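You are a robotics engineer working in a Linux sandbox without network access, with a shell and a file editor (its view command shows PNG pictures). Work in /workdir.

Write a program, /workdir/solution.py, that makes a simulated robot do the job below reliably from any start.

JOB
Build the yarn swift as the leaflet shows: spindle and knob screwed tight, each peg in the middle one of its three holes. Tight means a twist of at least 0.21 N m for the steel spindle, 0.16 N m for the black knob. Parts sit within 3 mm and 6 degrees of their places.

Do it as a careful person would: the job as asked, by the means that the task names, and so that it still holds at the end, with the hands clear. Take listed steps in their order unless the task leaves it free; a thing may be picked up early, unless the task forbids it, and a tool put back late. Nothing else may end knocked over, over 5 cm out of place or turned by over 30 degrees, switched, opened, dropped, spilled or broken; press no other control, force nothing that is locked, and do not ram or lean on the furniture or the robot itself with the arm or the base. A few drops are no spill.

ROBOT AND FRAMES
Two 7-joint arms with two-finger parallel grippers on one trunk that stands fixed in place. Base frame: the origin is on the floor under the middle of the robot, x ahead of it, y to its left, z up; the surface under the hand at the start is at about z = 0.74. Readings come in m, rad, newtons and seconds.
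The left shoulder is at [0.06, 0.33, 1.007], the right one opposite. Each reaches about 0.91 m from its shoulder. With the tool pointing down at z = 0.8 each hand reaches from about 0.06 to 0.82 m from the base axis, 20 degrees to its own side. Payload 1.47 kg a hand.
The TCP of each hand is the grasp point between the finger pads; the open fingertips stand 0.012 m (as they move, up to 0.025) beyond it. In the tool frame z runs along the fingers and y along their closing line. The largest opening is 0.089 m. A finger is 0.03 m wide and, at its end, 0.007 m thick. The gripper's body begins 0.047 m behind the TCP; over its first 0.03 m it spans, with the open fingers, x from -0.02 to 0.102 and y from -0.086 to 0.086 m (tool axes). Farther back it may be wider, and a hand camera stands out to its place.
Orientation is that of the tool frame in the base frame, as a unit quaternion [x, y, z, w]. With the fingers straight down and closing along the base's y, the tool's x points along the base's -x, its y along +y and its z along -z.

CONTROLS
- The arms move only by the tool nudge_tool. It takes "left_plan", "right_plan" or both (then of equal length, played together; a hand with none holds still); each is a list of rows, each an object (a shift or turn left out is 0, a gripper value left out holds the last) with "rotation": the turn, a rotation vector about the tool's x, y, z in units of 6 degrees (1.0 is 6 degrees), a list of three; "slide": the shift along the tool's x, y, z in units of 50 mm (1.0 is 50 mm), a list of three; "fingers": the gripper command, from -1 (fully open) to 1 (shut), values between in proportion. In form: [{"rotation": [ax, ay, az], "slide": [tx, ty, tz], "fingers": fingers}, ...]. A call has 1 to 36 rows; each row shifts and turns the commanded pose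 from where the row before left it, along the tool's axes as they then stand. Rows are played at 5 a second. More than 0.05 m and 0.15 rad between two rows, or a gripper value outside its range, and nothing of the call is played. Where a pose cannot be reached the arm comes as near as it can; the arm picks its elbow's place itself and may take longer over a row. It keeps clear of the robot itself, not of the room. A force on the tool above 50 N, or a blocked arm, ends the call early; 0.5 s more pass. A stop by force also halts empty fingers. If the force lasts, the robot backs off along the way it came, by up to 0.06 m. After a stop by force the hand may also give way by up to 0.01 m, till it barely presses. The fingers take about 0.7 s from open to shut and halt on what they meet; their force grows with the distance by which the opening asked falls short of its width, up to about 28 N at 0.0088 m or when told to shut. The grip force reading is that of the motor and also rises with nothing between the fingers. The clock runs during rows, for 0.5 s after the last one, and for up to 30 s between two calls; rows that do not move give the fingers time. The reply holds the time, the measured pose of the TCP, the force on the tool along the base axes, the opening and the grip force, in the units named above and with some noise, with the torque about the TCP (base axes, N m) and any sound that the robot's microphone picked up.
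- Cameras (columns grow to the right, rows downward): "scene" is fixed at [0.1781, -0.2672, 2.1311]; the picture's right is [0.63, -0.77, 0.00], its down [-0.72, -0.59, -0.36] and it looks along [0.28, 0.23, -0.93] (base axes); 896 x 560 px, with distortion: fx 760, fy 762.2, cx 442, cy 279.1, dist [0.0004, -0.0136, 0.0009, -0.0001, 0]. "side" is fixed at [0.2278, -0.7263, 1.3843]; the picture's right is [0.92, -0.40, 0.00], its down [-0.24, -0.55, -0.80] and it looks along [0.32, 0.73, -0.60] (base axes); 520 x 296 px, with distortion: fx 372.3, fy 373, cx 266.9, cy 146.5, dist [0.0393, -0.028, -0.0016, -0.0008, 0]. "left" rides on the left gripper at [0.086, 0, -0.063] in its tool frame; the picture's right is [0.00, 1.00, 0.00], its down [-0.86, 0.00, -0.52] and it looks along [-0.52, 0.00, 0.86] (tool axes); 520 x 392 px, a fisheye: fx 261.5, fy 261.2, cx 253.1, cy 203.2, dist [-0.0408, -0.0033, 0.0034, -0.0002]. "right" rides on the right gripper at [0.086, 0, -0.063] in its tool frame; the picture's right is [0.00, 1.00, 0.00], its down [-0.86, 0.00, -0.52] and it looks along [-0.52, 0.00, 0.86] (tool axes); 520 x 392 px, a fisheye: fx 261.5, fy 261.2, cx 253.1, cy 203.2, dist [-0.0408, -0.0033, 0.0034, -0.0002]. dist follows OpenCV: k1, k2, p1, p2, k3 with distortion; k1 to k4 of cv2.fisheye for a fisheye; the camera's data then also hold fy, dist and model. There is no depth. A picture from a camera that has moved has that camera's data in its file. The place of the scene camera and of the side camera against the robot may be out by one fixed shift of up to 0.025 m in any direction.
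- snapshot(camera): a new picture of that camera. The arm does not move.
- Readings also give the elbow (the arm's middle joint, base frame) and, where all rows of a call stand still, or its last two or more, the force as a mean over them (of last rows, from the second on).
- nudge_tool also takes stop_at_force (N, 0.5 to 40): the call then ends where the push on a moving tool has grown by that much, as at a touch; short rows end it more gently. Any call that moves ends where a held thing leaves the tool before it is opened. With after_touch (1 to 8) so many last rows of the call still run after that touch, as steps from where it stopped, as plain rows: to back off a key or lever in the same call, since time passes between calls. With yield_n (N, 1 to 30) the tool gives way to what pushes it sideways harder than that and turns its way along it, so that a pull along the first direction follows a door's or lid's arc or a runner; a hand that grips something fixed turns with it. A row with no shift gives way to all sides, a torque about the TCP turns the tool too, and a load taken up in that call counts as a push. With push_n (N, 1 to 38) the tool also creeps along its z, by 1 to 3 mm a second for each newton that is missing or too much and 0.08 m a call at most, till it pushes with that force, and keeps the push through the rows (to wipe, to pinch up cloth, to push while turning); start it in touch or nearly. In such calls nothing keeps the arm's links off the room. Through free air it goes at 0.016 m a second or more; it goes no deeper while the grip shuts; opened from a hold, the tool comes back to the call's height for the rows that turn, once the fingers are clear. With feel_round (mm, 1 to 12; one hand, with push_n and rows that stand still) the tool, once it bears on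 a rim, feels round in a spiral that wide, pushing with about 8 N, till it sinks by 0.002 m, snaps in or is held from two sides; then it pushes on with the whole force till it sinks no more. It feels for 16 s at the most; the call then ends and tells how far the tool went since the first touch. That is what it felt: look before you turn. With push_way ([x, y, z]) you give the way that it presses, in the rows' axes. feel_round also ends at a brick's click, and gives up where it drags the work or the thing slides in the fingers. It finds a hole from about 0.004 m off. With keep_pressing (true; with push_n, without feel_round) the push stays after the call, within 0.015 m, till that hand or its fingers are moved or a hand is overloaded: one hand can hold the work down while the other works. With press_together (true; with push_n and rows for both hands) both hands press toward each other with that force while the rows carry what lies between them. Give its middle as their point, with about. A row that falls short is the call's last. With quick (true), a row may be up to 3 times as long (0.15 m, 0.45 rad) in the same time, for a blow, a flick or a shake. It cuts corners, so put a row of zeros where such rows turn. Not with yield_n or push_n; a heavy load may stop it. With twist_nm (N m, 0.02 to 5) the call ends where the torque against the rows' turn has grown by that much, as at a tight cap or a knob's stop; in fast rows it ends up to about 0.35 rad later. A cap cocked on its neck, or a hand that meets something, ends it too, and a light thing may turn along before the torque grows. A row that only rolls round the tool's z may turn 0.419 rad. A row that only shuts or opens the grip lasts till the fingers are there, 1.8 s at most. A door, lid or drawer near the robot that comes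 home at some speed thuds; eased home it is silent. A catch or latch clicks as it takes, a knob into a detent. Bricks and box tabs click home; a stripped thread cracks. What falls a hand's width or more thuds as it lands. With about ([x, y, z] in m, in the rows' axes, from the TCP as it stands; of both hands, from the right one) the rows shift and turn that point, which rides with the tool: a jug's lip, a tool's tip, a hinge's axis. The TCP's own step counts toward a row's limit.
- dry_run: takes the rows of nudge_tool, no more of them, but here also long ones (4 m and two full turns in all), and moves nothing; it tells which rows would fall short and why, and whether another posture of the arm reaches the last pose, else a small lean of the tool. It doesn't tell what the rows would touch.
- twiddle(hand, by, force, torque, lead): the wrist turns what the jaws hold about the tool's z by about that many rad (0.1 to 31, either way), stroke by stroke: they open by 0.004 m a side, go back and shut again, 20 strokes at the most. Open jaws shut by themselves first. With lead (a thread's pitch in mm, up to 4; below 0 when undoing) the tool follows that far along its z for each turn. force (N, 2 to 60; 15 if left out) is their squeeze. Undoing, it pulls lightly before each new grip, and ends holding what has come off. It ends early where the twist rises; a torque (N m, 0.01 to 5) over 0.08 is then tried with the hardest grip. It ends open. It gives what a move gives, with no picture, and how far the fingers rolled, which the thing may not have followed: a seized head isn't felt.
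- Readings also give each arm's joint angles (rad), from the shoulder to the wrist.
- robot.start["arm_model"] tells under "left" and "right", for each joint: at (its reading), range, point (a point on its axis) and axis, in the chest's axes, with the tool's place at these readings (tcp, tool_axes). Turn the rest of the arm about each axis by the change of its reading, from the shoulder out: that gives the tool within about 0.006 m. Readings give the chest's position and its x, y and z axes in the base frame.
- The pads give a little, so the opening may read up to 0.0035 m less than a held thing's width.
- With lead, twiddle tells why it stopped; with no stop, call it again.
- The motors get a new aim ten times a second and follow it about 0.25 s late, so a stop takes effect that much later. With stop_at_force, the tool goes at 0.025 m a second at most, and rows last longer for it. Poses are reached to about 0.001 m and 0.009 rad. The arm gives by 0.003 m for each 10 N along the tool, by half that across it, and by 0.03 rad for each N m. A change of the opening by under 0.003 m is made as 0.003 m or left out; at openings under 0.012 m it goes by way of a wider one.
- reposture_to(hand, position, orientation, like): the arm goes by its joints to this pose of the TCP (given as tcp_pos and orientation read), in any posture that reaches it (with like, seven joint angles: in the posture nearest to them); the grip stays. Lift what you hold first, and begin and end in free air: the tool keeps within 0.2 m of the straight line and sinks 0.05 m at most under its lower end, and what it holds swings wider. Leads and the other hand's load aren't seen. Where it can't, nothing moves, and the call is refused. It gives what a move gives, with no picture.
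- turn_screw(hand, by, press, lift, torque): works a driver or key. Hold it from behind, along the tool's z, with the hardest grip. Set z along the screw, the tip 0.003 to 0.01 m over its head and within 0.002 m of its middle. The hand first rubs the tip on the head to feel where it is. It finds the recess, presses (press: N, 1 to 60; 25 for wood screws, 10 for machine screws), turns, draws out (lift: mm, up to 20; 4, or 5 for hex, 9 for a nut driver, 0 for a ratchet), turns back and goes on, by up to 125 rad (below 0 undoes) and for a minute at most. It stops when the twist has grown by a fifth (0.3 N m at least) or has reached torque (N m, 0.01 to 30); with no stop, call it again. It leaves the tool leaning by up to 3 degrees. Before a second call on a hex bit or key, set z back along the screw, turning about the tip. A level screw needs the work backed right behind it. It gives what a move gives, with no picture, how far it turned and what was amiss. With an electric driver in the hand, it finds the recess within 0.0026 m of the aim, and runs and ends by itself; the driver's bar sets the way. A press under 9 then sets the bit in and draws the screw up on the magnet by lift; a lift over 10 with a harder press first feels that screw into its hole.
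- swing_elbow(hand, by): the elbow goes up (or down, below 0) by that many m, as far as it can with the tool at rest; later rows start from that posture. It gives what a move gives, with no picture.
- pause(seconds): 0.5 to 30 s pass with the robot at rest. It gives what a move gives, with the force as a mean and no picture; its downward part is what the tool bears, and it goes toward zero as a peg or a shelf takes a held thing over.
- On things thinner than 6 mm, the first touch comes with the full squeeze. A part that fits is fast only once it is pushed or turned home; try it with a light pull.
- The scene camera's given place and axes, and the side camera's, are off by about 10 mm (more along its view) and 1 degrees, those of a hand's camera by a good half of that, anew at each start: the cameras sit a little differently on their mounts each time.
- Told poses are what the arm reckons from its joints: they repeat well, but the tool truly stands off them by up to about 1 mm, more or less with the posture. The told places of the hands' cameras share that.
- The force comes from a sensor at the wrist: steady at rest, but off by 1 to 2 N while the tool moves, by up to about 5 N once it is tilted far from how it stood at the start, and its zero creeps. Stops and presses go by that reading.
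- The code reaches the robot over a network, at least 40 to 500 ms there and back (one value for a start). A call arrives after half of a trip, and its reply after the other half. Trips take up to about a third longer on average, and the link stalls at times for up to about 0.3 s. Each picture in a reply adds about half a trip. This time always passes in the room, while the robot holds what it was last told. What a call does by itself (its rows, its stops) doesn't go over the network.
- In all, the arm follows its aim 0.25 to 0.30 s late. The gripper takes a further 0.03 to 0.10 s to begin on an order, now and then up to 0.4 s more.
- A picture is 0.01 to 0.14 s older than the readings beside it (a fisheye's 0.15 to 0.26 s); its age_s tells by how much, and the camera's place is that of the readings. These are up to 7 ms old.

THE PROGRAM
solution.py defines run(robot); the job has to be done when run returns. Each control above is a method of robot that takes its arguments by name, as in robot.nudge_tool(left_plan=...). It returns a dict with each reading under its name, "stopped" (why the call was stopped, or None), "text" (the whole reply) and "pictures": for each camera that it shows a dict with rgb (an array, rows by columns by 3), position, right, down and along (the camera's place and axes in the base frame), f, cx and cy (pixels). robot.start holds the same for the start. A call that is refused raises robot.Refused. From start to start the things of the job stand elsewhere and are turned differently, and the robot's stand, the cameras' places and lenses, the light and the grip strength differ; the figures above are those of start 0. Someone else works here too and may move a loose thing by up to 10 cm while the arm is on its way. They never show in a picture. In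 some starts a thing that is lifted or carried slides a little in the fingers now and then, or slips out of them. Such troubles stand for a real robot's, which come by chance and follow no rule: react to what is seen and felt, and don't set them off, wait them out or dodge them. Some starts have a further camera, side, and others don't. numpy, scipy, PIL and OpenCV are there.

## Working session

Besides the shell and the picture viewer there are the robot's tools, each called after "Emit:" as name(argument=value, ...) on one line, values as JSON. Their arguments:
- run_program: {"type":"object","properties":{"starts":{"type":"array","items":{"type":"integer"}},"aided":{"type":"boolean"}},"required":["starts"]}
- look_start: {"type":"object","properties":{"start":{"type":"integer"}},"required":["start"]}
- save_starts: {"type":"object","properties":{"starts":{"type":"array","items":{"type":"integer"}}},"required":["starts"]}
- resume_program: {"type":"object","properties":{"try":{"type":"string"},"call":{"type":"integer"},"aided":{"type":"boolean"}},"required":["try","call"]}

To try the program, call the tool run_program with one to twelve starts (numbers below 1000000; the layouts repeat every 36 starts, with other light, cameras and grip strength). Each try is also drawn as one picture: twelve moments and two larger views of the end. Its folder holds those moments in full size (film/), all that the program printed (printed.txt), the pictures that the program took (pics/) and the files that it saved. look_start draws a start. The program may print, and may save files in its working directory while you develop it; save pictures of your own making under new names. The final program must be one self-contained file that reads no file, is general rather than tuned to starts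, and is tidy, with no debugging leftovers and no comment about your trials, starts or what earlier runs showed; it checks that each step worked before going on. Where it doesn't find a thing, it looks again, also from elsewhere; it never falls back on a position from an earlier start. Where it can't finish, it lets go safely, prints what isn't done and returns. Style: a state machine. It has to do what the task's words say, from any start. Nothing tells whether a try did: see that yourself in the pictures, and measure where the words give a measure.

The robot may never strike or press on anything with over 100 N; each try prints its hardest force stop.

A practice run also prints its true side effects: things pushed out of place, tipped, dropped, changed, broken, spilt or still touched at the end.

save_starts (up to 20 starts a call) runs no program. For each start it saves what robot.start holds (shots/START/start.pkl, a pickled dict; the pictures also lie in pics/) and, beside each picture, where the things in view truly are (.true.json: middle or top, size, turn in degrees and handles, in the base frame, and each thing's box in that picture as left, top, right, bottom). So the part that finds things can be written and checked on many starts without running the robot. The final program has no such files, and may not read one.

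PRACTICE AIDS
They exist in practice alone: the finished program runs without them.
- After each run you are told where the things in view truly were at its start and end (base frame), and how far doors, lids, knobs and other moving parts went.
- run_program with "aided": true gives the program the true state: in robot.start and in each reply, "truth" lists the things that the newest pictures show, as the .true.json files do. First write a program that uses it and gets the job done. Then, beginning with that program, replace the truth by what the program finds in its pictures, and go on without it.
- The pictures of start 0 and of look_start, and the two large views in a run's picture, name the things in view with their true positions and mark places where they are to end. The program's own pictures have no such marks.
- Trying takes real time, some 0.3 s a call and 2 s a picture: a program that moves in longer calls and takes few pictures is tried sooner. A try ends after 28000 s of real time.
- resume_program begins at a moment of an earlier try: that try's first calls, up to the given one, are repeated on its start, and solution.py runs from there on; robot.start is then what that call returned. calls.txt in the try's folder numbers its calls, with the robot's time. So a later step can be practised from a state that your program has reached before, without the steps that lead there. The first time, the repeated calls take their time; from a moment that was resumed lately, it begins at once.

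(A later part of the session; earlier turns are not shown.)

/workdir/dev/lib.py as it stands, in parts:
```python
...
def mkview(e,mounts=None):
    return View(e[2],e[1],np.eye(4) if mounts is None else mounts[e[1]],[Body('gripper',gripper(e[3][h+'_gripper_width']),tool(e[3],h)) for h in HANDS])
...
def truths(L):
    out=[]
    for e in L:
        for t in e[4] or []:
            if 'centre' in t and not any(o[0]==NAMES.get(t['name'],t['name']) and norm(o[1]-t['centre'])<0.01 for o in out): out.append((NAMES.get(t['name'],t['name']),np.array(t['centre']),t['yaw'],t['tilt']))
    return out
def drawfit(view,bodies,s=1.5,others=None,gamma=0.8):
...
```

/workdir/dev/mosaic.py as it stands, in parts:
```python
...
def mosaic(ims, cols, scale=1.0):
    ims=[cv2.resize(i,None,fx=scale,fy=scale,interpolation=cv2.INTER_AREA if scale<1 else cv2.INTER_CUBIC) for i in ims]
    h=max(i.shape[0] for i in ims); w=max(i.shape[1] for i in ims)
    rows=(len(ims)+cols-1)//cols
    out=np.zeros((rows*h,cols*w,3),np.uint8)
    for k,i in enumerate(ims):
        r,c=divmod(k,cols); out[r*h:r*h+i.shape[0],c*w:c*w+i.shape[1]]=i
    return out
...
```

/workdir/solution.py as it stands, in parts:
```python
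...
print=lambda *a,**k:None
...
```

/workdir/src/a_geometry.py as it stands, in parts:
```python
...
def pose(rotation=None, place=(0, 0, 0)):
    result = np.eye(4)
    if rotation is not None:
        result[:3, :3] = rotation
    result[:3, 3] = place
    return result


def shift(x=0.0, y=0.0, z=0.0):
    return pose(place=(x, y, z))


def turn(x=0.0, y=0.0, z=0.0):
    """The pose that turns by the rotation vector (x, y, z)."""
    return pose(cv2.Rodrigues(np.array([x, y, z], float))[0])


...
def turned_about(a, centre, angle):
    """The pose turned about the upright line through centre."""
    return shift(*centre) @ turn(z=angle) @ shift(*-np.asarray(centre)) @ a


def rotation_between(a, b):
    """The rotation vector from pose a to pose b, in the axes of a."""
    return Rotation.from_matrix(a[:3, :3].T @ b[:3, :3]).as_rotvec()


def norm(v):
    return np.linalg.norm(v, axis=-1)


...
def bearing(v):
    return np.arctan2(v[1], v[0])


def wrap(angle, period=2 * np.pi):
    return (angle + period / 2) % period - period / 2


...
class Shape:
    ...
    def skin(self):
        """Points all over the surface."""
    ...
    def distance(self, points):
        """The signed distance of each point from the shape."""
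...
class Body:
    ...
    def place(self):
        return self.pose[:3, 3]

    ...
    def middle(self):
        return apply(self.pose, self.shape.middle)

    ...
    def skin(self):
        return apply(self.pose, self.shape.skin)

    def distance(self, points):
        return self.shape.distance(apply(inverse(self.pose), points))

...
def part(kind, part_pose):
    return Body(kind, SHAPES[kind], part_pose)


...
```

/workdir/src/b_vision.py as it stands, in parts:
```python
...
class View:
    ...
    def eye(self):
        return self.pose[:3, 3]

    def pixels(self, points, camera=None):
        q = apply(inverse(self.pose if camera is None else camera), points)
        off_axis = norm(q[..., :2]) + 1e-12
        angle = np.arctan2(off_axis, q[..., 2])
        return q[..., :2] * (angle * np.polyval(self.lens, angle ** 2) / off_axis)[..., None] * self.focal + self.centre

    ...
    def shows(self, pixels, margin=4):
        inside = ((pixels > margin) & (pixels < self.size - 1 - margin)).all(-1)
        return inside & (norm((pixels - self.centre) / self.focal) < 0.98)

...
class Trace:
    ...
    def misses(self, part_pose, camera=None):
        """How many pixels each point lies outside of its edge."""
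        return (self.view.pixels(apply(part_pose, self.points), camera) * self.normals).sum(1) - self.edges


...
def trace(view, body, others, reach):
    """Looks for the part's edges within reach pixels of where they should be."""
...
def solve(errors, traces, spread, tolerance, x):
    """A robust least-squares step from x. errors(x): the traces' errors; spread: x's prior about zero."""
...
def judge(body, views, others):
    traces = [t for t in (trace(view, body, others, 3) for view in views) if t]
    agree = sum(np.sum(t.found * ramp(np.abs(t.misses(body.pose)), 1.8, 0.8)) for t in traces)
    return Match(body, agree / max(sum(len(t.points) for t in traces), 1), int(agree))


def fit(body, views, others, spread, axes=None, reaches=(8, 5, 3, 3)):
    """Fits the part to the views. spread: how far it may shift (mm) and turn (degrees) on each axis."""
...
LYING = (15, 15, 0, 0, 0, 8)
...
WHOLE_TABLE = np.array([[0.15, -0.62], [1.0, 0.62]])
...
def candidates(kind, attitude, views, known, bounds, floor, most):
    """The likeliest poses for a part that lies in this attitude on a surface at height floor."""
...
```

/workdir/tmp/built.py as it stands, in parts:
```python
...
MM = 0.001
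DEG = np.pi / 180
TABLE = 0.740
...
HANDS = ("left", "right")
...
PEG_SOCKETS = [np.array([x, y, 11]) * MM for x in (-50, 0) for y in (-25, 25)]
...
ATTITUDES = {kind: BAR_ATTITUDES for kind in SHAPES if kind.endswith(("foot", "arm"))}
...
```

```bash
cd /workdir; cat dev/head2.py; cat dev/kin.py; cat solution.py | head -120; ls runs/014_start0 runs/013_start3; cat dev/mosaic.py
```

```text
START={'arm_model': {'left': {'at': [-0.6648, 0.13823, -0.06248, 1.7921, 0.00942, 1.21143, 2.41117], 'range': [[-3.05433, 3.05433], [-2.02458, 2.05949], [-3.05433, 3.05433], [-0.05236, 3.15905], [-3.05433, 3.05433], [-1.65806, 3.10669], [-3.05433, 3.05433]], 'point': [[0.06, 0.33, 0.0], [0.06, 0.33, 0.0], [0.0918, 0.3549, 0.2902], [0.1306, 0.3895, 0.283], [0.3903, 0.6209, 0.2352], [0.3903, 0.6209, 0.2352], [0.447, 0.6716, 0.1382]], 'axis': [[0.0, 0.0, -1.0], [-0.6168, 0.7871, 0.0], [-0.1084, -0.085, -0.9905], [-0.6643, 0.7474, 0.0086], [-0.6977, -0.6242, 0.3515], [-0.6668, 0.7452, -0.0002], [-0.0002, 0.0, 1.0]], 'slides': [False, False, False, False, False, False, False], 'tcp': [0.447, 0.6716, -0.0116], 'tool_axes': [[-1.0, 0.0005, -0.0002], [0.0005, 1.0, 0.0], [0.0002, 0.0, -1.0]]}, 'right': {'at': [1.48161, -0.42883, -0.87633, 2.03313, -0.33057, 1.40115, -2.43194], 'range': [[-3.05433, 3.05433], [-2.02458, 2.05949], [-3.05433, 3.05433], [-0.05236, 3.15905], [-3.05433, 3.05433], [-1.65806, 3.10669], [-3.05433, 3.05433]], 'point': [[0.06, -0.33, 0.0], [0.06, -0.33, 0.0], [0.0491, -0.4514, 0.2665], [0.092, -0.4245, 0.2804], [0.3739, -0.2156, 0.2954], [0.3739, -0.2156, 0.2954], [0.4317, -0.166, 0.1985]], 'axis': [[0.0, 0.0, 1.0], [-0.996, 0.0891, 0.0], [-0.0371, -0.4142, 0.9094], [-0.5752, 0.7531, 0.3195], [0.7479, 0.6423, -0.1675], [-0.6516, 0.7586, -0.0005], [0.0015, 0.0006, -1.0]],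 'slides': [False, False, False, False, False, False, False], 'tcp': [0.4319, -0.1659, 0.0487], 'tool_axes': [[-1.0, 0.0001, -0.0015], [0.0001, 1.0, 0.0006], [0.0015, 0.0006, -1.0]]}}, 'chest axes': [[1.0, 0.0004, 0.0], [-0.0004, 1.0, 0.0], [0.0, 0.0, 1.0]], 'chest position': [0.0001, -0.0001, 1.007]}
import numpy as np
from scipy.spatial.transform import Rotation as Rot
def skew(a): return np.array([[0,-a[2],a[1]],[a[2],0,-a[0]],[-a[1],a[0],0.]])
class Arm:
    def __init__(s,start,h):
        m=start['arm_model'][h]; C=np.array(start['chest axes']).T; c=np.array(start['chest position'])
        s.q0=np.array(m['at']); s.lim=np.array(m['range'])
        s.pt=np.array(m['point'])@C.T+c; s.ax=np.array(m['axis'])@C.T; s.ax/=np.linalg.norm(s.ax,axis=1)[:,None]
        s.p0=C@m['tcp']+c; s.R0=Rot.from_matrix(C@np.array(m['tool_axes']).T).as_matrix()
        s.K=[skew(a) for a in s.ax]; s.K2=[k@k for k in s.K]
    def fk(s,q):
        R=np.eye(3); t=np.zeros(3); P=np.empty((7,3)); A=np.empty((7,3))
        for i in range(7):
            P[i]=R@s.pt[i]+t; A[i]=R@s.ax[i]; d=q[i]-s.q0[i]
            R=R@(np.eye(3)+np.sin(d)*s.K[i]+(1-np.cos(d))*s.K2[i]); t=P[i]-R@s.pt[i]
        return R@s.p0+t,R@s.R0,P,A
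    def ik(s,p,R,q,it=60):
        q=np.array(q,float)
        for _ in range(it):
            pc,Rc,P,A=s.fk(q); e=np.r_[p-pc,0.3*Rot.from_matrix(R@Rc.T).as_rotvec()]
            if np.linalg.norm(e)<2e-4: return q
            J=np.vstack([np.cross(A,pc-P).T,0.3*A.T])
            dq=J.T@np.linalg.solve(J@J.T+4e-4*np.eye(6),e); dq*=min(1,0.4/np.abs(dq).max())
            q=np.clip(q+dq,s.lim[:,0]+0.05,s.lim[:,1]-0.05)
import time, pickle, numpy as np
from scipy.spatial.transform import Rotation as Rot
def Rdown(yaw, pitch=0.0):
    """tool down; camera looks along heading yaw (deg); pitch tips the fingers towards the heading"""
    return Rot.from_euler('z',yaw,degrees=True).as_matrix()@Rot.from_euler('y',-pitch,degrees=True).as_matrix()@np.diag([-1.,1,-1])
class X:
    def __init__(s,robot):
        s.r=robot; s.last=robot.start; s.log=[]; s.truth=robot.start.get('truth')
    def pose(s,h):
        return np.array(s.last[h+'_tcp_pos']),Rot.from_quat(s.last[h+'_orientation']).as_matrix()
    def call(s,name,show=False,**k):
        t=time.time(); r=getattr(s.r,name)(**k)
        if 'left_tcp_pos' in r: s.last=r
        print(name,'real %.2f'%(time.time()-t),'t',r.get('time_s'),'pics',list(r.get('pictures',{})),'stopped',r.get('stopped'))
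        if show: print(r['text'])
        return r
    def rows(s,h,p1,R1,step=0.04,rstep=0.12,fingers=None):
        p0,R0=s.pose(h); p1=np.array(p1,float)
        rv=Rot.from_matrix(R0.T@R1).as_rotvec()
        n=max(1,int(np.ceil(max(np.linalg.norm(p1-p0)/step,np.linalg.norm(rv)/rstep))))
        out=[]
        for i in range(n):
            R=R0@Rot.from_rotvec(rv*i/n).as_matrix()
            row={'rotation':list(map(float,rv/n/np.radians(6))),'slide':list(map(float,R.T@(p1-p0)/n/0.05))}
            if fingers is not None: row['fingers']=fingers
            out.append(row)
        return out
    def go(s,h,p1,R1=None,step=0.04,fingers=None,show=False,**k):
        if R1 is None: R1=s.pose(h)[1]
        rows=s.rows(h,p1,R1,step,fingers=fingers)
        while rows:
            r=s.call('nudge_tool',show,**{h+'_plan':rows[:36]},**k); rows=rows[36:]
            if r['stopped']: break
        p,R=s.pose(h); print('   err mm',((p-p1)*1000).round(1),'deg',np.degrees(Rot.from_matrix(R@R1.T).as_rotvec()).round(2),'F',r[h+'_contact_force'],'M',r[h+'_moment'],'w',r[h+'_gripper_width'],'q',r[h+'_joint angles'])
        return r
    def snap(s,c,tag=''):
        r=s.call('snapshot',camera=c); s.log.append((tag,c,{k:v for k,v in r.items()})); return r
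    def save(s): pickle.dump(s.log,open('log.pkl','wb'))
    def things(s,name):
        return [t for t in s.truth if t['name']==name]
    def solve(s,h,p,R):
        if not hasattr(s,'arms'): s.arms={k:Arm(s.r.start if 'arm_model' in s.r.start else START,k) for k in ('left','right')}
        a=s.arms[h]; cur=np.array(s.last[h+'_joint angles']); sg=1 if h=='right' else -1
        az=np.arctan2(p[1]+0.33*sg,p[0]-0.06)*sg; best=None
        for q7 in (-2.5,-1,1,2.5):
            q=a.ik(np.array(p,float),R,[az,0.3,0,1.6,0,1.2,q7])
            if q is not None:
                c=abs(q[2])+abs(q[4])+0.1*abs(q[6]-cur[6])
                if best is None or c<best[0]: best=(c,q)
        return None if best is None else best[1]
    def jump(s,h,p,R):
        q=s.solve(h,p,R)
        if q is None: print('NO IK',p); return False
        try: r=s.call('reposture_to',hand=h,position=list(map(float,p)),orientation=Rot.from_matrix(R).as_quat().tolist(),like=q.tolist())
        except s.r.Refused as e: print('refused',e); return False
        print('   q',r[h+'_joint angles'],q.round(2))
        return True
    def still(s,h,n=2,f=None,**k):
        return s.call('nudge_tool',**{h+'_plan':[{'slide':[0,0,0]} if f is None else {'fingers':f}]*n},**k)
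    def shot(s,h,tag):
        r=s.call('pause',seconds=0.5); p=s.call('snapshot',camera=h)
        s.log.append((tag,h,dict(p['pictures'][h]),{k:v for k,v in r.items() if k not in('pictures',)},p.get('truth')))
def tipz(w): return 0.012+np.sqrt(.055**2-(.035465-(.0888-w)/2)**2)-.042039
def fcmd(w): return float(np.clip(1-2*w/0.0888,-1,1))
def frame(z,x):
    z=np.array(z,float);z/=np.linalg.norm(z);x=np.array(x,float);x-=z*(x@z);x/=np.linalg.norm(x);return np.c_[x,np.cross(z,x),z]
def rep(x,h,tag=''):
    r=x.last; print('  >>',tag,'p',r[h+'_tcp_pos'],'F',r[h+'_contact_force'],r.get(h+'_mean force'),'M',r[h+'_moment'],'w',r[h+'_gripper_width'],'g',r[h+'_grip_force'],'stop',r['stopped'])
    ex=[l for l in r['text'].split('\n') if not l.startswith(('left_','right_','chest','time_s')) and 'joints allow' not in l]
    if ex: print('     ',ex)
def tr(x,*names):
    r=x.call('snapshot',camera='scene')
    for t in r['truth']:
        if t['name'] in names: print('  TRUTH',t['name'],t['centre'],t['yaw'],t['tilt'],{k:v for k,v in t.items() if k not in('name','centre','yaw','tilt','size','box')})
def U(deg): return np.array([np.cos(np.radians(deg)),np.sin(np.radians(deg)),0])
Z=np.array([0,0,1.])
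def roll(x,h,rad,n,hold=0,**k):
    return x.call('nudge_tool',**{h+'_plan':[{'rotation':[0,0,float(rad/n/np.radians(6))]}]*n+[{'slide':[0,0,0]}]*hold},**k)
def turn(x,h,c,rad,n,hold=0,**k):
    p,R=x.pose(h); ax=R.T@(-Z)
    return x.call('nudge_tool',about=list(map(float,R.T@(c-p))),**{h+'_plan':[{'rotation':list(map(float,ax*rad/n/np.radians(6)))}]*n+[{'slide':[0,0,0]}]*hold},**k)

def pick(x,h,p,R,w,up=0.96):
    p=np.array(p,float)
    x.go(h,np.r_[x.pose(h)[0][:2],up]); x.jump(h,np.r_[p[:2],up],R); x.go(h,p+0.03*Z,R,fingers=fcmd(w+0.018)); x.still(h); x.shot(h,'pre')
    x.go(h,p,R,step=0.004,stop_at_force=4); x.still(h,1,1.0); rep(x,h,'grip'); x.go(h,p+0.03*Z,R,step=0.01); x.shot(h,'held'); x.go(h,np.r_[p[:2],up],R,step=0.03); rep(x,h,'lifted')
def put(x,h,p,R,w,above,force=4,release=True,up=0.96):
    p=np.array(p,float)
    x.go(h,np.r_[p[:2],up],R,step=0.03); x.go(h,p+above*Z,R,step=0.02); x.still(h); x.go(h,p+above*Z,R); x.shot(h,'over'); rep(x,h,'over')
    x.go(h,p-0.004*Z,R,step=0.003,stop_at_force=force); rep(x,h,'down, left mm %.1f'%((x.pose(h)[0][2]-p[2])*1000))
    if release: x.still(h,1,fcmd(w+0.012)); x.go(h,x.pose(h)[0]+0.07*Z,R,step=0.02); x.shot(h,'after')

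import numpy as np, cv2
from scipy.spatial.transform import Rotation as Rot
class Cam:
    def __init__(s,p,corr=None):
        s.p=p; s.rgb=p['rgb']; R=Rot.from_matrix(np.c_[p['right'],p['down'],p['along']]).as_matrix(); t=np.array(p['position'],float)
        if corr is not None: t=t+R@corr[:3]; R=R@Rot.from_rotvec(corr[3:6]).as_matrix()
        s.R,s.t=R,t; s.f=np.array([p['f'],p.get('fy',p['f'])]); s.c=np.array([p['cx'],p['cy']]); s.k=np.array(p['dist']); s.fish=p['model']=='fisheye'
    def px(s,P):
        Q=(np.asarray(P,float)-s.t)@s.R; x,y,z=Q[...,0],Q[...,1],Q[...,2]; k=s.k
        if s.fish:
            r=np.hypot(x,y)+1e-12; th=np.arctan2(r,z); t2=th*th; d=th*(1+t2*(k[0]+t2*(k[1]+t2*(k[2]+t2*k[3]))))/r
            return np.stack([x*d,y*d],-1)*s.f+s.c
        x=x/z;y=y/z;r2=x*x+y*y;d=1+r2*(k[0]+r2*(k[1]+r2*k[4]))
        return np.stack([x*d+2*k[2]*x*y+k[3]*(r2+2*x*x),y*d+k[2]*(r2+2*y*y)+2*k[3]*x*y],-1)*s.f+s.c
    def ray(s,uv):
        n=(np.asarray(uv,float)-s.c)/s.f; k=s.k
        rd=np.linalg.norm(n,axis=-1)+1e-12; th=rd.copy()
        for _ in range(8): t2=th*th; th=rd/(1+t2*(k[0]+t2*(k[1]+t2*(k[2]+t2*k[3]))))
        return np.concatenate([n*(np.sin(th)/rd)[...,None],np.cos(th)[...,None]],-1)@s.R.T
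    def hit(s,uv,z):
        d=s.ray(uv); return s.t+d*((z-s.t[2])/d[...,2])[...,None]

from scipy import ndimage as ni
def holes(rgb):
    r=rgb[...,0].astype(np.float32); cl=cv2.morphologyEx(cv2.GaussianBlur(r,(0,0),0.7),cv2.MORPH_CLOSE,cv2.getStructuringElement(cv2.MORPH_ELLIPSE,(25,25)))
    d=1-r/(cl+1); lab,n=ni.label(d>0.45); out=[]
    for i,sl in enumerate(ni.find_objects(lab)):
        m=lab==i+1; a=m.sum()
        if a<8 or a>400: continue
        ring=ni.binary_dilation(m,iterations=4)&~ni.binary_dilation(m,iterations=2); c=rgb[ring].astype(float)
        if (c[:,0]>1.4*c[:,2]).mean()<0.95: continue
        hi=np.median(r[ring]); lo=np.percentile(r[m],50); mm=ni.binary_dilation(m,iterations=2)
        w=np.clip(((hi-r[mm])/(hi-lo)-0.25)*2,0,1); ys,xs=np.nonzero(mm)
        out.append(((xs*w).sum()/w.sum(),(ys*w).sum()/w.sum(),w.sum()))
    return np.array(out).reshape(-1,3)
CORR={"right":np.array([-0.004185, -0.001395, 0.005505, 0.003649, 0.008452, 0.012137]),"left":np.array([-0.006648, -0.006568, -0.001297, -0.001712, -0.00458, 0.006896])}
import numpy as np
from scipy.spatial.transform import Rotation as Rot
def skew(a): return np.array([[0,-a[2],a[1]],[a[2],0,-a[0]],[-a[1],a[0],0.]])
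class Arm:
    def __init__(s,start,h):
        m=start['arm_model'][h]; C=np.array(start['chest axes']).T; c=np.array(start['chest position'])
        s.q0=np.array(m['at']); s.lim=np.array(m['range'])
        s.pt=np.array(m['point'])@C.T+c; s.ax=np.array(m['axis'])@C.T; s.ax/=np.linalg.norm(s.ax,axis=1)[:,None]
        s.p0=C@m['tcp']+c; s.R0=Rot.from_matrix(C@np.array(m['tool_axes']).T).as_matrix()
        s.K=[skew(a) for a in s.ax]; s.K2=[k@k for k in s.K]
    def fk(s,q):
        R=np.eye(3); t=np.zeros(3); P=np.empty((7,3)); A=np.empty((7,3))
        for i in range(7):
            P[i]=R@s.pt[i]+t; A[i]=R@s.ax[i]; d=q[i]-s.q0[i]
            R=R@(np.eye(3)+np.sin(d)*s.K[i]+(1-np.cos(d))*s.K2[i]); t=P[i]-R@s.pt[i]
        return R@s.p0+t,R@s.R0,P,A
    def ik(s,p,R,q,it=60):
        q=np.array(q,float)
        for _ in range(it):
            pc,Rc,P,A=s.fk(q); e=np.r_[p-pc,0.3*Rot.from_matrix(R@Rc.T).as_rotvec()]
            if np.linalg.norm(e)<2e-4: return q
            J=np.vstack([np.cross(A,pc-P).T,0.3*A.T])
            dq=J.T@np.linalg.solve(J@J.T+4e-4*np.eye(6),e); dq*=min(1,0.4/np.abs(dq).max())
            q=np.clip(q+dq,s.lim[:,0]+0.05,s.lim[:,1]-0.05)
START={'arm_model': {'left': {'at': [-0.6648, 0.13823, -0.06248, 1.7921, 0.00942, 1.21143, 2.41117], 'range': [[-3.05433, 3.05433], [-2.02458, 2.05949], [-3.05433, 3.05433], [-0.05236, 3.15905], [-3.05433, 3.05433], [-1.65806, 3.10669], [-3.05433, 3.05433]], 'point': [[0.06, 0.33, 0.0], [0.06, 0.33, 0.0], [0.0918, 0.3549, 0.2902], [0.1306, 0.3895, 0.283], [0.3903, 0.6209, 0.2352], [0.3903, 0.6209, 0.2352], [0.447, 0.6716, 0.1382]], 'axis': [[0.0, 0.0, -1.0], [-0.6168, 0.7871, 0.0], [-0.1084, -0.085, -0.9905], [-0.6643, 0.7474, 0.0086], [-0.6977, -0.6242, 0.3515], [-0.6668, 0.7452, -0.0002], [-0.0002, 0.0, 1.0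]], 'slides': [False, False, False, False, False, False, False], 'tcp': [0.447, 0.6716, -0.0116], 'tool_axes': [[-1.0, 0.0005, -0.0002], [0.0005, 1.0, 0.0], [0.0002, 0.0, -1.0]]}, 'right': {'at': [1.48161, -0.42883, -0.87633, 2.03313, -0.33057, 1.40115, -2.43194], 'range': [[-3.05433, 3.05433], [-2.02458, 2.05949], [-3.05433, 3.05433], [-0.05236, 3.15905], [-3.05433, 3.05433], [-1.65806, 3.10669], [-3.05433, 3.05433]], 'point': [[0.06, -0.33, 0.0], [0.06, -0.33, 0.0], [0.0491, -0.4514, 0.2665], [0.092, -0.4245, 0.2804], [0.3739, -0.2156, 0.2954], [0.3739, -0.2156, 0.2954], [0.4317, -0.166, 0.1985]], 'axis': [[0.0, 0.0, 1.0], [-0.996, 0.0891, 0.0], [-0.0371, -0.4142, 0.9094], [-0.5752, 0.7531, 0.3195], [0.7479, 0.6423, -0.1675], [-0.6516, 0.7586, -0.0005], [0.0015, 0.0006, -1.0]], 'slides': [False, False, False, False, False, False, False], 'tcp': [0.4319, -0.1659, 0.0487], 'tool_axes': [[-1.0, 0.0001, -0.0015], [0.0001, 1.0, 0.0006], [0.0015, 0.0006, -1.0]]}}, 'chest axes': [[1.0, 0.0004, 0.0], [-0.0004, 1.0, 0.0], [0.0, 0.0, 1.0]], 'chest position': [0.0001, -0.0001, 1.007]}
import numpy as np
from scipy.spatial.transform import Rotation as Rot
def skew(a): return np.array([[0,-a[2],a[1]],[a[2],0,-a[0]],[-a[1],a[0],0.]])
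class Arm:
    def __init__(s,start,h):
        m=start['arm_model'][h]; C=np.array(start['chest axes']).T; c=np.array(start['chest position'])
        s.q0=np.array(m['at']); s.lim=np.array(m['range'])
        s.pt=np.array(m['point'])@C.T+c; s.ax=np.array(m['axis'])@C.T; s.ax/=np.linalg.norm(s.ax,axis=1)[:,None]
        s.p0=C@m['tcp']+c; s.R0=Rot.from_matrix(C@np.array(m['tool_axes']).T).as_matrix()
        s.K=[skew(a) for a in s.ax]; s.K2=[k@k for k in s.K]
    def fk(s,q):
        R=np.eye(3); t=np.zeros(3); P=np.empty((7,3)); A=np.empty((7,3))
        for i in range(7):
            P[i]=R@s.pt[i]+t; A[i]=R@s.ax[i]; d=q[i]-s.q0[i]
            R=R@(np.eye(3)+np.sin(d)*s.K[i]+(1-np.cos(d))*s.K2[i]); t=P[i]-R@s.pt[i]
        return R@s.p0+t,R@s.R0,P,A
    def ik(s,p,R,q,it=60):
        q=np.array(q,float)
        for _ in range(it):
            pc,Rc,P,A=s.fk(q); e=np.r_[p-pc,0.3*Rot.from_matrix(R@Rc.T).as_rotvec()]
            if np.linalg.norm(e)<2e-4: return q
            J=np.vstack([np.cross(A,pc-P).T,0.3*A.T])
            dq=J.T@np.linalg.solve(J@J.T+4e-4*np.eye(6),e); dq*=min(1,0.4/np.abs(dq).max())
            q=np.clip(q+dq,s.lim[:,0]+0.05,s.lim[:,1]-0.05)
import time, pickle, numpy as np
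from scipy.spatial.transform import Rotation as Rot
def Rdown(yaw, pitch=0.0):
    """tool down; camera looks along heading yaw (deg); pitch tips the fingers towards the heading"""
    return Rot.from_euler('z',yaw,degrees=True).as_matrix()@Rot.from_euler('y',-pitch,degrees=True).as_matrix()@np.diag([-1.,1,-1])
class X:
    def __init__(s,robot):
        s.r=robot; s.last=robot.start; s.log=[]; s.truth=robot.start.get('truth')
    def pose(s,h):
        return np.array(s.last[h+'_tcp_pos']),Rot.from_quat(s.last[h+'_orientation']).as_matrix()
    def call(s,name,show=False,**k):
        t=time.time(); r=getattr(s.r,name)(**k)
        if 'left_tcp_pos' in r: s.last=r
        print(name,'real %.2f'%(time.time()-t),'t',r.get('time_s'),'pics',list(r.get('pictures',{})),'stopped',r.get('stopped'))
        if show: print(r['text'])
        return r
    def rows(s,h,p1,R1,step=0.04,rstep=0.12,fingers=None):
        p0,R0=s.pose(h); p1=np.array(p1,float)
        rv=Rot.from_matrix(R0.T@R1).as_rotvec()
        n=max(1,int(np.ceil(max(np.linalg.norm(p1-p0)/step,np.linalg.norm(rv)/rstep))))
        out=[]
        for i in range(n):
            R=R0@Rot.from_rotvec(rv*i/n).as_matrix()
            row={'rotation':list(map(float,rv/n/np.radians(6))),'slide':list(map(float,R.T@(p1-p0)/n/0.05))}
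            if fingers is not None: row['fingers']=fingers
            out.append(row)
        return out
    def go(s,h,p1,R1=None,step=0.04,fingers=None,show=False,**k):
        if R1 is None: R1=s.pose(h)[1]
        rows=s.rows(h,p1,R1,step,fingers=fingers)
        while rows:
            r=s.call('nudge_tool',show,**{h+'_plan':rows[:36]},**k); rows=rows[36:]
            if r['stopped']: break
        p,R=s.pose(h); print('   err mm',((p-p1)*1000).round(1),'deg',np.degrees(Rot.from_matrix(R@R1.T).as_rotvec()).round(2),'F',r[h+'_contact_force'],'M',r[h+'_moment'],'w',r[h+'_gripper_width'],'q',r[h+'_joint angles'])
        return r
    def snap(s,c,tag=''):
        r=s.call('snapshot',camera=c); s.log.append((tag,c,{k:v for k,v in r.items()})); return r
    def save(s): pickle.dump(s.log,open('log.pkl','wb'))
    def things(s,name):
        return [t for t in s.truth if t['name']==name]
    def solve(s,h,p,R):
        if not hasattr(s,'arms'): s.arms={k:Arm(s.r.start if 'arm_model' in s.r.start else START,k) for k in ('left','right')}
        a=s.arms[h]; cur=np.array(s.last[h+'_joint angles']); sg=1 if h=='right' else -1
        az=np.arctan2(p[1]+0.33*sg,p[0]-0.06)*sg; best=None
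        for q7 in (-2.5,-1,1,2.5):
            q=a.ik(np.array(p,float),R,[az,0.3,0,1.6,0,1.2,q7])
            if q is not None:
                c=abs(q[2])+abs(q[4])+0.1*abs(q[6]-cur[6])
                if best is None or c<best[0]: best=(c,q)
        return None if best is None else best[1]
    def jump(s,h,p,R):
        q=s.solve(h,p,R)
        if q is None: print('NO IK',p); return False
        try: r=s.call('reposture_to',hand=h,position=list(map(float,p)),orientation=Rot.from_matrix(R).as_quat().tolist(),like=q.tolist())
        except s.r.Refused as e: print('refused',e); return False
        print('   q',r[h+'_joint angles'],q.round(2))
        return True
    def still(s,h,n=2,f=None,**k):
        return s.call('nudge_tool',**{h+'_plan':[{'slide':[0,0,0]} if f is None else {'fingers':f}]*n},**k)
    def shot(s,h,tag):
        r=s.call('pause',seconds=0.5); p=s.call('snapshot',camera=h)
        s.log.append((tag,h,dict(p['pictures'][h]),{k:v for k,v in r.items() if k not in('pictures',)},p.get('truth')))
def tipz(w): return 0.012+np.sqrt(.055**2-(.035465-(.0888-w)/2)**2)-.042039
def fcmd(w): return float(np.clip(1-2*w/0.0888,-1,1))
def frame(z,x):
    z=np.array(z,float);z/=np.linalg.norm(z);x=np.array(x,float);x-=z*(x@z);x/=np.linalg.norm(x);return np.c_[x,np.cross(z,x),z]
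def rep(x,h,tag=''):
    r=x.last; print('  >>',tag,'p',r[h+'_tcp_pos'],'F',r[h+'_contact_force'],r.get(h+'_mean force'),'M',r[h+'_moment'],'w',r[h+'_gripper_width'],'g',r[h+'_grip_force'],'stop',r['stopped'])
    ex=[l for l in r['text'].split('\n') if not l.startswith(('left_','right_','chest','time_s')) and 'joints allow' not in l]
    if ex: print('     ',ex)
def tr(x,*names):
    r=x.call('snapshot',camera='scene')
    for t in r['truth']:
        if t['name'] in names: print('  TRUTH',t['name'],t['centre'],t['yaw'],t['tilt'],{k:v for k,v in t.items() if k not in('name','centre','yaw','tilt','size','box')})
def U(deg): return np.array([np.cos(np.radians(deg)),np.sin(np.radians(deg)),0])
Z=np.array([0,0,1.])
def roll(x,h,rad,n,hold=0,**k):
    return x.call('nudge_tool',**{h+'_plan':[{'rotation':[0,0,float(rad/n/np.radians(6))]}]*n+[{'slide':[0,0,0]}]*hold},**k)
def turn(x,h,c,rad,n,hold=0,**k):
    p,R=x.pose(h); ax=R.T@(-Z)
    return x.call('nudge_tool',about=list(map(float,R.T@(c-p))),**{h+'_plan':[{'rotation':list(map(float,ax*rad/n/np.radians(6)))}]*n+[{'slide':[0,0,0]}]*hold},**k)

def pick(x,h,p,R,w,up=0.96):
    p=np.array(p,float)
    x.go(h,np.r_[x.pose(h)[0][:2],up]); x.jump(h,np.r_[p[:2],up],R); x.go(h,p+0.03*Z,R,fingers=fcmd(w+0.018)); x.still(h); x.shot(h,'pre')
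    x.go(h,p,R,step=0.004,stop_at_force=4); x.still(h,1,1.0); rep(x,h,'grip'); x.go(h,p+0.03*Z,R,step=0.01); x.shot(h,'held'); x.go(h,np.r_[p[:2],up],R,step=0.03); rep(x,h,'lifted')
def put(x,h,p,R,w,above,force=4,release=True,up=0.96):
    p=np.array(p,float)
    x.go(h,np.r_[p[:2],up],R,step=0.03); x.go(h,p+above*Z,R,step=0.02); x.still(h); x.go(h,p+above*Z,R); x.shot(h,'over'); rep(x,h,'over')
    x.go(h,p-0.004*Z,R,step=0.003,stop_at_force=force); rep(x,h,'down, left mm %.1f'%((x.pose(h)[0][2]-p[2])*1000))
    if release: x.still(h,1,fcmd(w+0.012)); x.go(h,x.pose(h)[0]+0.07*Z,R,step=0.02); x.shot(h,'after')
print=lambda *a,**k:None
def lookpose(c,head,tilt):
    R=Rdown(head,-tilt); return np.array(c)-R@[0.086,0,-0.063],R
def run(robot):
runs/013_start3:
calls.txt
film
film.png
log.pkl
pics
printed.txt
solution.py

runs/014_start0:
calls.txt
film
film.png
log.pkl
pics
printed.txt
solution.py
start.pkl
import cv2, numpy as np, sys
def mosaic(ims, cols, scale=1.0):
    ims=[cv2.resize(i,None,fx=scale,fy=scale,interpolation=cv2.INTER_AREA if scale<1 else cv2.INTER_CUBIC) for i in ims]
    h=max(i.shape[0] for i in ims); w=max(i.shape[1] for i in ims)
    rows=(len(ims)+cols-1)//cols
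    out=np.zeros((rows*h,cols*w,3),np.uint8)
    for k,i in enumerate(ims):
        r,c=divmod(k,cols); out[r*h:r*h+i.shape[0],c*w:c*w+i.shape[1]]=i
    return out
if __name__=='__main__':
    out,cols,scale=sys.argv[1],int(sys.argv[2]),float(sys.argv[3])
    ims=[]
    for f in sys.argv[4:]:
        i=cv2.imread(f)
        if i is None: continue
        cv2.putText(i,f[-28:],(4,16),0,0.5,(0,255,255),1); ims.append(i)
    cv2.imwrite(out,mosaic(ims,cols,scale))
```

View /workdir/start0/pics/000_scene.png

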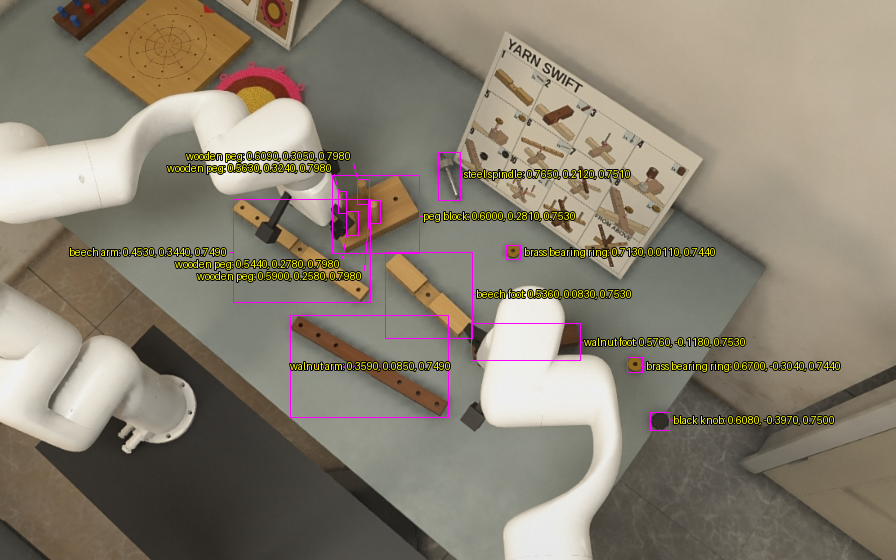

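```bash
cd /workdir; cat >> src/b_vision.py <<'EOF'


def search(kind, attitudes, views, known, bounds=WHOLE_TABLE, floor=TABLE, most=3):
    """The best fitting part of this kind that is not among the known ones, or None."""
    matches = [fit(part(kind, guess), views, known, LYING) for attitude in attitudes
               for guess in candidates(kind, attitude, views, known, bounds, floor, most)]
    matches = [m for m in matches if m and all(overlap(m.body, other) < 3 * MM for other in known)]
    return max(matches, key=lambda m: m.share * m.count ** 0.25).body if matches else None


def overlap(body, other):
    """How deep two bodies reach into each other; below zero, the gap between them."""
    gap = norm(body.middle - other.middle) - body.shape.radius - other.shape.radius
    return -gap if gap > 0.03 else -other.distance(body.skin()).min()


def calibrate(views, bars):
    """Finds how both cameras sit on their mounts from views of lying bars; moves views and bars to suit."""
    spread = np.r_[np.tile([6 * MM] * 3 + [0.8 * DEG] * 3, 2), np.tile([0.02, 0.02, 0.1], len(bars)), 0.3]
    first = [body.pose for body in bars]

    def unpack(y):
        mounts = {hand: shift(*y[6 * k:6 * k + 3]) @ turn(*y[6 * k + 3:6 * k + 6]) for k, hand in enumerate(HANDS)}
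        return mounts, [shift(*step[:2]) @ turned_about(start, start[:3, 3], step[2])
                        for start, step in zip(first, y[12:-1].reshape(-1, 3))]

    def errors(y):
        mounts, poses = unpack(y)
        return np.concatenate([t.misses(poses[k], t.view.told @ mounts[t.view.hand]) + y[-1] for k, t in traces])

    x = np.zeros(len(spread))
    for reach in (14, 12, 9, 6, 4, 3, 3, None):
        mounts, poses = unpack(x)
        for view in views:
            view.pose = view.told @ mounts[view.hand]
        for body, new_pose in zip(bars, poses):
            body.pose = new_pose
        if reach:
            traces = [(k, t) for k, body in enumerate(bars) for view in views
                      if (t := trace(view, body, [b for b in bars if b is not body], reach))]
            x = solve(errors, [t for _, t in traces], spread, 0.25 * reach, x)
    return mounts
EOF
cat > dev/t2.py <<'EOF'
from lib import *
out={}
for d in sorted(glob.glob('/workdir/runs/014_*'))[:12]:
    L=pickle.load(open(d+'/log.pkl','rb')); T=truths(L); t0=time.time()
    V=[mkview(e) for e in L if e[0]=='survey']; s=d[-7:]
    bars=[part(k,candidates(k,np.eye(4),V,[],WHOLE_TABLE,TABLE,1)[0]) for k in ('beech foot','walnut foot','beech arm','walnut arm')]
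    t1=time.time(); M=calibrate(V,bars); t2=time.time()
    for b in bars:
        t=[t for t in T if t[0]==b.kind][0]; m=judge(b,V,[o for o in bars if o is not b])
        s+=' | %s %.1f %.2f'%(((b.place[:2]-t[1][:2])*1000).round(1),np.degrees(wrap(bearing(b.pose[:3,0])-t[2]*DEG,np.pi)),m.share)
    print(s,'%.1f %.1f'%(t1-t0,t2-t1)); 
    print('      ',[np.r_[M[h][:3,3]*1000,np.degrees(rotation_between(np.eye(4),M[h]))].round(1) for h in HANDS])
    out[d]=(M,[(b.kind,b.pose) for b in bars])
pickle.dump(out,open('/workdir/tmp/cal014.pkl','wb'))
EOF
cd dev; python t2.py
```

```text
_start0 | [-0.5  1.1] -0.4 0.94 | [-0.1  0.4] -0.4 0.85 | [-1.1  0.5] 0.4 0.91 | [-0.7  0.1] 0.4 0.87 4.0 0.9
       [array([-2. , -3.9,  8.7,  0.3,  0.2, -0.4]), array([-2.4, -6.4,  5.7,  0.3,  0.2, -0.2])]
start11 | [1.2 0.5] -0.4 0.97 | [1.8 1.4] 0.4 0.91 | [-0.5  1. ] -0.0 0.89 | [-0.3  0.2] 0.1 0.86 3.8 1.0
       [array([-5.2,  0.8, -6.5,  0.6, -0.4, -0.2]), array([-2.6, -1.2, -2.1, -0.5, -0.2,  0.2])]
start12 | [-0.4 -0.5] -0.3 0.98 | [-1.1 -0.2] -0.2 0.85 | [-0.5 -0.8] 0.2 0.93 | [-0.8 -0.4] -0.4 0.94 4.1 1.0
       [array([ 2.3,  0.6,  0.5,  0.1, -0.1,  0.5]), array([-1.6, -1.5, -8.6,  0.5,  0.7,  0.4])]
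_start2 | [-1.4  0.9] -0.3 0.93 | [0.2 1.7] -0.0 0.92 | [-1.1 -1. ] 0.4 0.85 | [0.6 0.6] 0.2 0.88 4.1 0.9
       [array([ 1. ,  5.1, 17.9, -0.1,  0.4, -1.1]), array([-7.5, -2. ,  3.9, -0.6,  0.1,  0. ])]
start20 | [-0.4  1.9] -0.0 0.98 | [0.2 0.7] 0.3 0.96 | [-1.8  1.3] 0.2 0.96 | [-1.8  0.7] 0.3 0.97 4.0 0.9
       [array([ 5.6,  3.7,  4.3,  0.1,  0.1, -0.9]), array([ 5.5,  0.8, -9.3, -0.2,  0.6, -0.1])]
start22 | [ 0.8 -0.3] 0.0 0.95 | [0. 0.] -0.1 0.88 | [ 1.1 -0.6] 0.2 0.92 | [-0.1 -0.5] 0.1 0.90 3.7 0.9
       [array([ 2.1, -1.4, -6.9, -0.3,  0.1,  0.5]), array([ 0.2,  4.8, 15.1,  0. ,  0.6,  0.1])]
start25 | [-0.4  1.3] 0.3 0.95 | [-0.9  0.4] 0.0 0.87 | [-0.9  0.7] 0.1 0.88 | [-0.9  0.2] -0.1 0.88 3.8 1.0
       [array([ 6.8,  1.2, -9.4,  0.6,  0.3,  0.5]), array([-0.1, -3.4, -1.9,  0.1,  0.1, -0.6])]
start31 | [1.8 0.8] 0.2 0.98 | [2.5 0.4] 0.1 0.97 | [1.4 0. ] -0.1 0.96 | [ 1.  -0.8] 0.7 0.93 4.0 1.2
       [array([ -1.9,  -0.7, -21.5,   0.1,   0.4,  -0.2]), array([ 3.1,  1.5, 10.2, -0.1,  0.5,  0.4])]
start33 | [0.7 0.9] -0.1 0.97 | [0.8 0.2] 0.1 0.83 | [-0.3  0.2] 0.3 0.94 | [-0.1 -0.3] 0.4 0.89 4.1 1.1
       [array([-2.3, -0.2,  7.7, -0.4,  0.3,  0.3]), array([ 2.3,  3.5, -0.1, -0.3, -0.1, -0.4])]
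start34 | [0.9 0.5] -0.0 0.98 | [ 1.6 -0.9] -0.1 0.95 | [1.1 0. ] -0.5 0.95 | [ 0.  -0.6] 0.2 0.95 4.0 0.9
       [array([-2. ,  0.3, -5.5,  0.1,  0.7, -0.6]), array([-0.5,  5.6, -6. ,  0.5,  0.7,  0.3])]
_start7 | [-0.6 -1. ] 0.2 0.97 | [ 0.3 -0. ] 0.3 0.91 | [-0.1 -0.5] -0.0 0.90 | [0.1 0.2] -0.1 0.88 3.9 1.0
       [array([-3.9,  3.4, 10.5, -0.1, -0.1, -0.1]), array([ 2.8, -1.3, -2.5, -0.1, -0.3, -0.4])]
_start8 | [-0.   0.2] -0.3 0.97 | [ 0.4 -0.2] -0.3 0.95 | [0.  0.2] 0.0 0.96 | [ 0.1 -0.2] 0.1 0.92 3.5 1.0
       [array([ 1.2, -2.7,  0.6, -0.1,  0.2,  0.4]), array([ 2.9, -5. , -3.2, -0.2,  0.3, -0.4])]
```

```bash
cd /workdir; sed -i 's/np.tile(\[6 \* MM\] \* 3 + \[0.8 \* DEG\] \* 3, 2)/np.tile([5 * MM, 5 * MM, 12 * MM] + [0.7 * DEG] * 3, 2)/' src/b_vision.py; cat > dev/t3.py <<'EOF'
from lib import *
C=pickle.load(open('/workdir/tmp/cal014.pkl','rb'))
for d in sorted(glob.glob('/workdir/runs/014_*'))[:12]:
    L=pickle.load(open(d+'/log.pkl','rb')); T=truths(L); t0=time.time(); M,bars=C[d]
    V=[mkview(e,M) for e in L if e[0]=='survey']; s=d[-7:]
    K=[part(k,p) for k,p in bars]
    t=[t for t in T if t[0]=='block'][0]
    b=search('block',ATTITUDES['block'],V,K,most=1); s+=' block %s'%((b.middle-t[1])*1000).round(0)
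    pegs=[[part('peg',p@shift(*q)) for q in PEG_SOCKETS] for p in (b.pose,b.pose@turn(z=np.pi))]
    sc=[[judge(g,V,K+[b]+[o for o in P if o is not g]) for g in P] for P in pegs]
    s+=' '+str([[round(float(m.share),2) for m in x] for x in sc]); k=int(np.argmax([sum(m.count for m in x) for x in sc])); K+=[b]+pegs[k]
    s+=' %.0f'%(1000*min(norm(pegs[k][0].middle[:2]-t[1][:2]) for t in T if t[0]=='peg'))
    print(s); s='   '
    for kind in ('spacer','ring','ring','knob','spindle'):
        tt=[t for t in T if t[0]==kind]
        cs=[fit(part(kind,g),V,K,LYING) for g in candidates(kind,ATTITUDES[kind][0],V,K,WHOLE_TABLE,TABLE,4)]
        s+=' | '+kind+' '+' '.join('%s%.2f/%d'%('*' if min(norm(m.body.middle[:2]-t[1][:2]) for t in tt)<0.008 else '',m.share,m.count) for m in cs)
        b=search(kind,ATTITUDES[kind][:1],V,K)
        if b: K.append(b); s+=' %s'%min((((b.middle-t[1])*1000).round(0) for t in tt),key=norm)
    print(s,'%.1f'%(time.time()-t0))
    cv2.imwrite('/workdir/tmp/s_%s.png'%d.split('_')[-1],mosaic([drawfit(v,K,1.0) for v in V],4))
EOF
cd dev; python t2.py >/dev/null; python t3.py
```

```text
_start0 block [ 0.  1. -0.] [[0.01, 0.02, 0.7, 0.86], [0.7, 0.64, 0.86, 0.7]] 1
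    | spacer *0.74/253 0.22/14 0.17/14 0.13/17 [0. 1. 0.] | ring *0.84/240 *0.87/388 0.09/10 [-0.  1.  0.] | ring *0.84/240 0.09/10 [0. 1. 0.] | knob *0.93/124 0.26/23 0.25/46 0.28/24 [-0.  2. -0.] | spindle 0.39/74 0.30/65 0.29/61 0.30/65 9.6
start11 block [2. 2. 0.] [[0.95, 0.87, 0.74, 0.87], [0.01, 0.0, 0.87, 0.74]] 2
    | spacer *0.87/411 0.26/16 0.19/12 0.11/14 [ 0.  0. -0.] | ring *0.91/173 *0.90/325 0.10/11 [1. 0. 0.] | ring *0.91/173 0.10/11 [ 1. -0.  0.] | knob *0.98/130 0.18/41 0.33/46 0.30/39 [-0. -1. -0.] | spindle 0.40/77 0.09/44 0.08/31 0.10/44 9.3
start12 block [-1. -2. -0.] [[0.06, 0.16, 0.73, 0.58], [0.7, 0.79, 0.58, 0.73]] 1
    | spacer *0.88/312 0.21/13 0.16/14 0.07/8 [-1. -0.  0.] | ring *0.93/208 *0.93/417 0.10/11 0.07/7 [-1. -0.  0.] | ring *0.93/208 0.10/11 0.07/7 [-1. -0.  0.] | knob *0.93/158 0.34/36 0.32/31 0.31/58 [-3. -1. -0.] | spindle 0.36/56 0.34/61 0.34/68 0.34/59 8.8
_start2 block [-2. -0.  0.] [[0.6, 0.74, 0.65, 0.73], [0.02, 0.03, 0.73, 0.65]] 2
    | spacer *0.83/326 0.13/14 0.04/2 0.09/10 [-1.  1.  0.] | ring *0.89/175 *0.87/256 0.09/10 0.00/0 [1. 1. 0.] | ring *0.89/175 0.09/10 0.00/0 0.00/0 [0. 1. 0.] | knob *0.96/260 0.26/23 0.30/23 0.26/24 [ 0.  1. -0.] | spindle 0.32/63 0.31/66 0.18/40 0.11/47 10.0
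start20 block [-1.  1.  0.] [[0.73, 0.79, 0.33, 0.7], [0.05, 0.05, 0.7, 0.33]] 2
    | spacer *0.98/222 0.13/10 0.15/13 0.11/14 [ 2.  1. -0.] | ring *0.94/403 *0.96/409 [-1.  2.  0.] | ring *0.94/403 [0. 1. 0.] | knob *0.99/181 0.38/31 0.40/22 0.35/64 [ 0.  1. -0.] | spindle *0.69/455 0.36/65 0.38/66 0.34/65 [-1.  2.  1.] 9.3
start22 block [ 1. -1. -0.] [[0.35, 0.75, 0.44, 0.73], [0.04, 0.0, 0.73, 0.35]] 1
    | spacer *0.85/338 0.10/49 0.11/58 [-0. -1.  0.] | ring *0.86/184 *0.83/243 [-0. -0.  0.] | ring *0.86/184 [ 0. -1. -0.] | knob *0.95/254 0.47/47 0.33/39 0.24/26 [ 0.  0. -0.] | spindle 0.11/33 0.09/32 0.14/44 0.09/44 8.8
start25 block [-1. -0.  0.] [[0.74, 0.79, 0.77, 0.78], [0.02, 0.03, 0.72, 0.75]] 1
    | spacer *0.90/141 0.06/6 0.18/11 0.21/13 [-1.  1. -0.] | ring *0.87/256 *0.90/403 0.00/0 0.00/0 [-1.  1.  0.] | ring *0.87/256 0.00/0 0.00/0 0.05/5 [-0.  1.  0.] | knob *0.89/161 0.28/23 0.29/26 0.29/45 [-1.  1. -0.] | spindle *0.60/266 0.26/56 0.25/55 0.30/64 [-1. -1.  1.] 10.0
start31 block [1. 1. 0.] [[0.73, 0.83, 0.87, 0.83], [0.02, 0.07, 0.83, 0.87]] 2
    | spacer *0.94/172 0.04/3 0.20/13 0.16/10 [ 3.  0. -0.] | ring *0.94/295 *0.92/412 0.00/0 0.04/4 [2. 1. 0.] | ring *0.94/295 0.00/0 0.04/4 0.06/5 [ 2. -0.  0.] | knob *0.99/197 0.34/15 0.33/28 0.32/26 [ 2.  0. -0.] | spindle 0.35/73 0.08/32 0.18/79 0.15/68 9.0
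start33 block [1. 1. 0.] [[0.72, 0.74, 0.72, 0.59], [0.02, 0.01, 0.58, 1.0]] 1
    | spacer *0.88/214 0.22/14 0.15/13 0.06/9 [ 2. -0.  0.] | ring *0.90/404 *0.89/398 0.10/10 [1. 0. 0.] | ring *0.89/398 0.10/10 [1. 0. 0.] | knob *0.97/262 0.31/58 0.30/24 0.29/53 [ 1.  0. -0.] | spindle 0.37/65 0.30/66 0.37/71 0.30/64 8.3
start34 block [1. 0. 0.] [[1.0, 0.84, 0.83, 0.85], [0.16, 0.02, 0.85, 0.83]] 1
    | spacer *0.95/317 0.16/13 0.17/21 0.06/7 [ 1. -1.  0.] | ring *0.95/374 *0.80/261 [ 1. -0.  0.] | ring *0.80/261 [ 1. -1. -0.] | knob *0.98/345 0.35/57 0.39/38 0.35/34 [ 2. -0. -0.] | spindle *0.64/247 0.35/62 0.38/62 0.34/64 [ 0. -1.  1.] 8.4
_start7 block [ 0. -0. -0.] [[0.04, 0.74, 0.64, 0.74], [0.03, 0.02, 0.74, 0.64]] 1
    | spacer *0.87/325 0.23/15 0.19/12 0.08/5 [ 0.  0. -0.] | ring *0.92/316 *0.91/211 [-0. -0.  0.] | ring *0.91/211 [ 1. -0.  0.] | knob *0.94/312 0.12/6 0.12/12 0.00/0 [-2.  0. -0.] | spindle 0.05/12 0.33/71 0.37/77 0.24/55 8.2
_start8 block [ 0.  1. -0.] [[0.42, 0.72, 0.0, 0.72], [0.06, 0.08, 0.72, 0.0]] 0
    | spacer *0.93/370 0.21/17 0.14/12 0.11/14 [0. 1. 0.] | ring *0.93/417 *0.92/312 0.08/8 [0. 1. 0.] | ring *0.92/312 0.08/8 [-1.  0.  0.] | knob *0.98/264 0.35/32 0.29/40 0.31/38 [ 1.  1. -0.] | spindle *0.55/178 0.31/66 0.33/67 0.30/63 [-1.  0.  1.] 8.2
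```

```bash
cd /workdir; cat > dev/t4.py <<'EOF'
from lib import *
C=pickle.load(open('/workdir/tmp/cal014.pkl','rb')); ims=[]
for d in sorted(glob.glob('/workdir/runs/014_*'))[:12]:
    L=pickle.load(open(d+'/log.pkl','rb')); T=truths(L); M,bars=C[d]
    V=[mkview(e,M) for e in L if e[0]=='survey']; t=[t for t in T if t[0]=='spindle'][0]; print(d[-7:],t)
    V=sorted([v for v in V if v.shows(v.pixels(t[1]))],key=lambda v:norm(v.eye-t[1]))[:3]
    row=[]
    for v in V:
        p=v.pixels(t[1]); row.append(cv2.getRectSubPix(np.uint8(v.rgb[...,::-1]),(130,130),tuple(map(float,p))))
    while len(row)<3: row.append(row[0]*0)
    ims+=row
cv2.imwrite('/workdir/tmp/m.png',mosaic(ims,9,1.4))
EOF
cd dev; python t4.py
```

```text
_start0 ('spindle', array([0.765, 0.212, 0.751]), -73.0, 98)
start11 ('spindle', array([0.719, 0.208, 0.751]), 28.0, 98)
start12 ('spindle', array([0.725, 0.238, 0.799]), 92.0, 4)
_start2 ('spindle', array([0.753, 0.165, 0.751]), 146.0, 98)
start20 ('spindle', array([0.709, 0.212, 0.751]), -110.0, 98)
start22 ('spindle', array([0.731, 0.281, 0.799]), 109.0, 2)
start25 ('spindle', array([0.679, 0.306, 0.751]), 101.0, 98)
start31 ('spindle', array([0.755, 0.187, 0.751]), 48.0, 98)
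start33 ('spindle', array([0.746, 0.225, 0.799]), -95.0, 2)
start34 ('spindle', array([0.776, 0.334, 0.751]), -160.0, 98)
_start7 ('spindle', array([0.753, 0.354, 0.799]), 54.0, 2)
_start8 ('spindle', array([0.753, 0.336, 0.751]), 83.0, 98)
```

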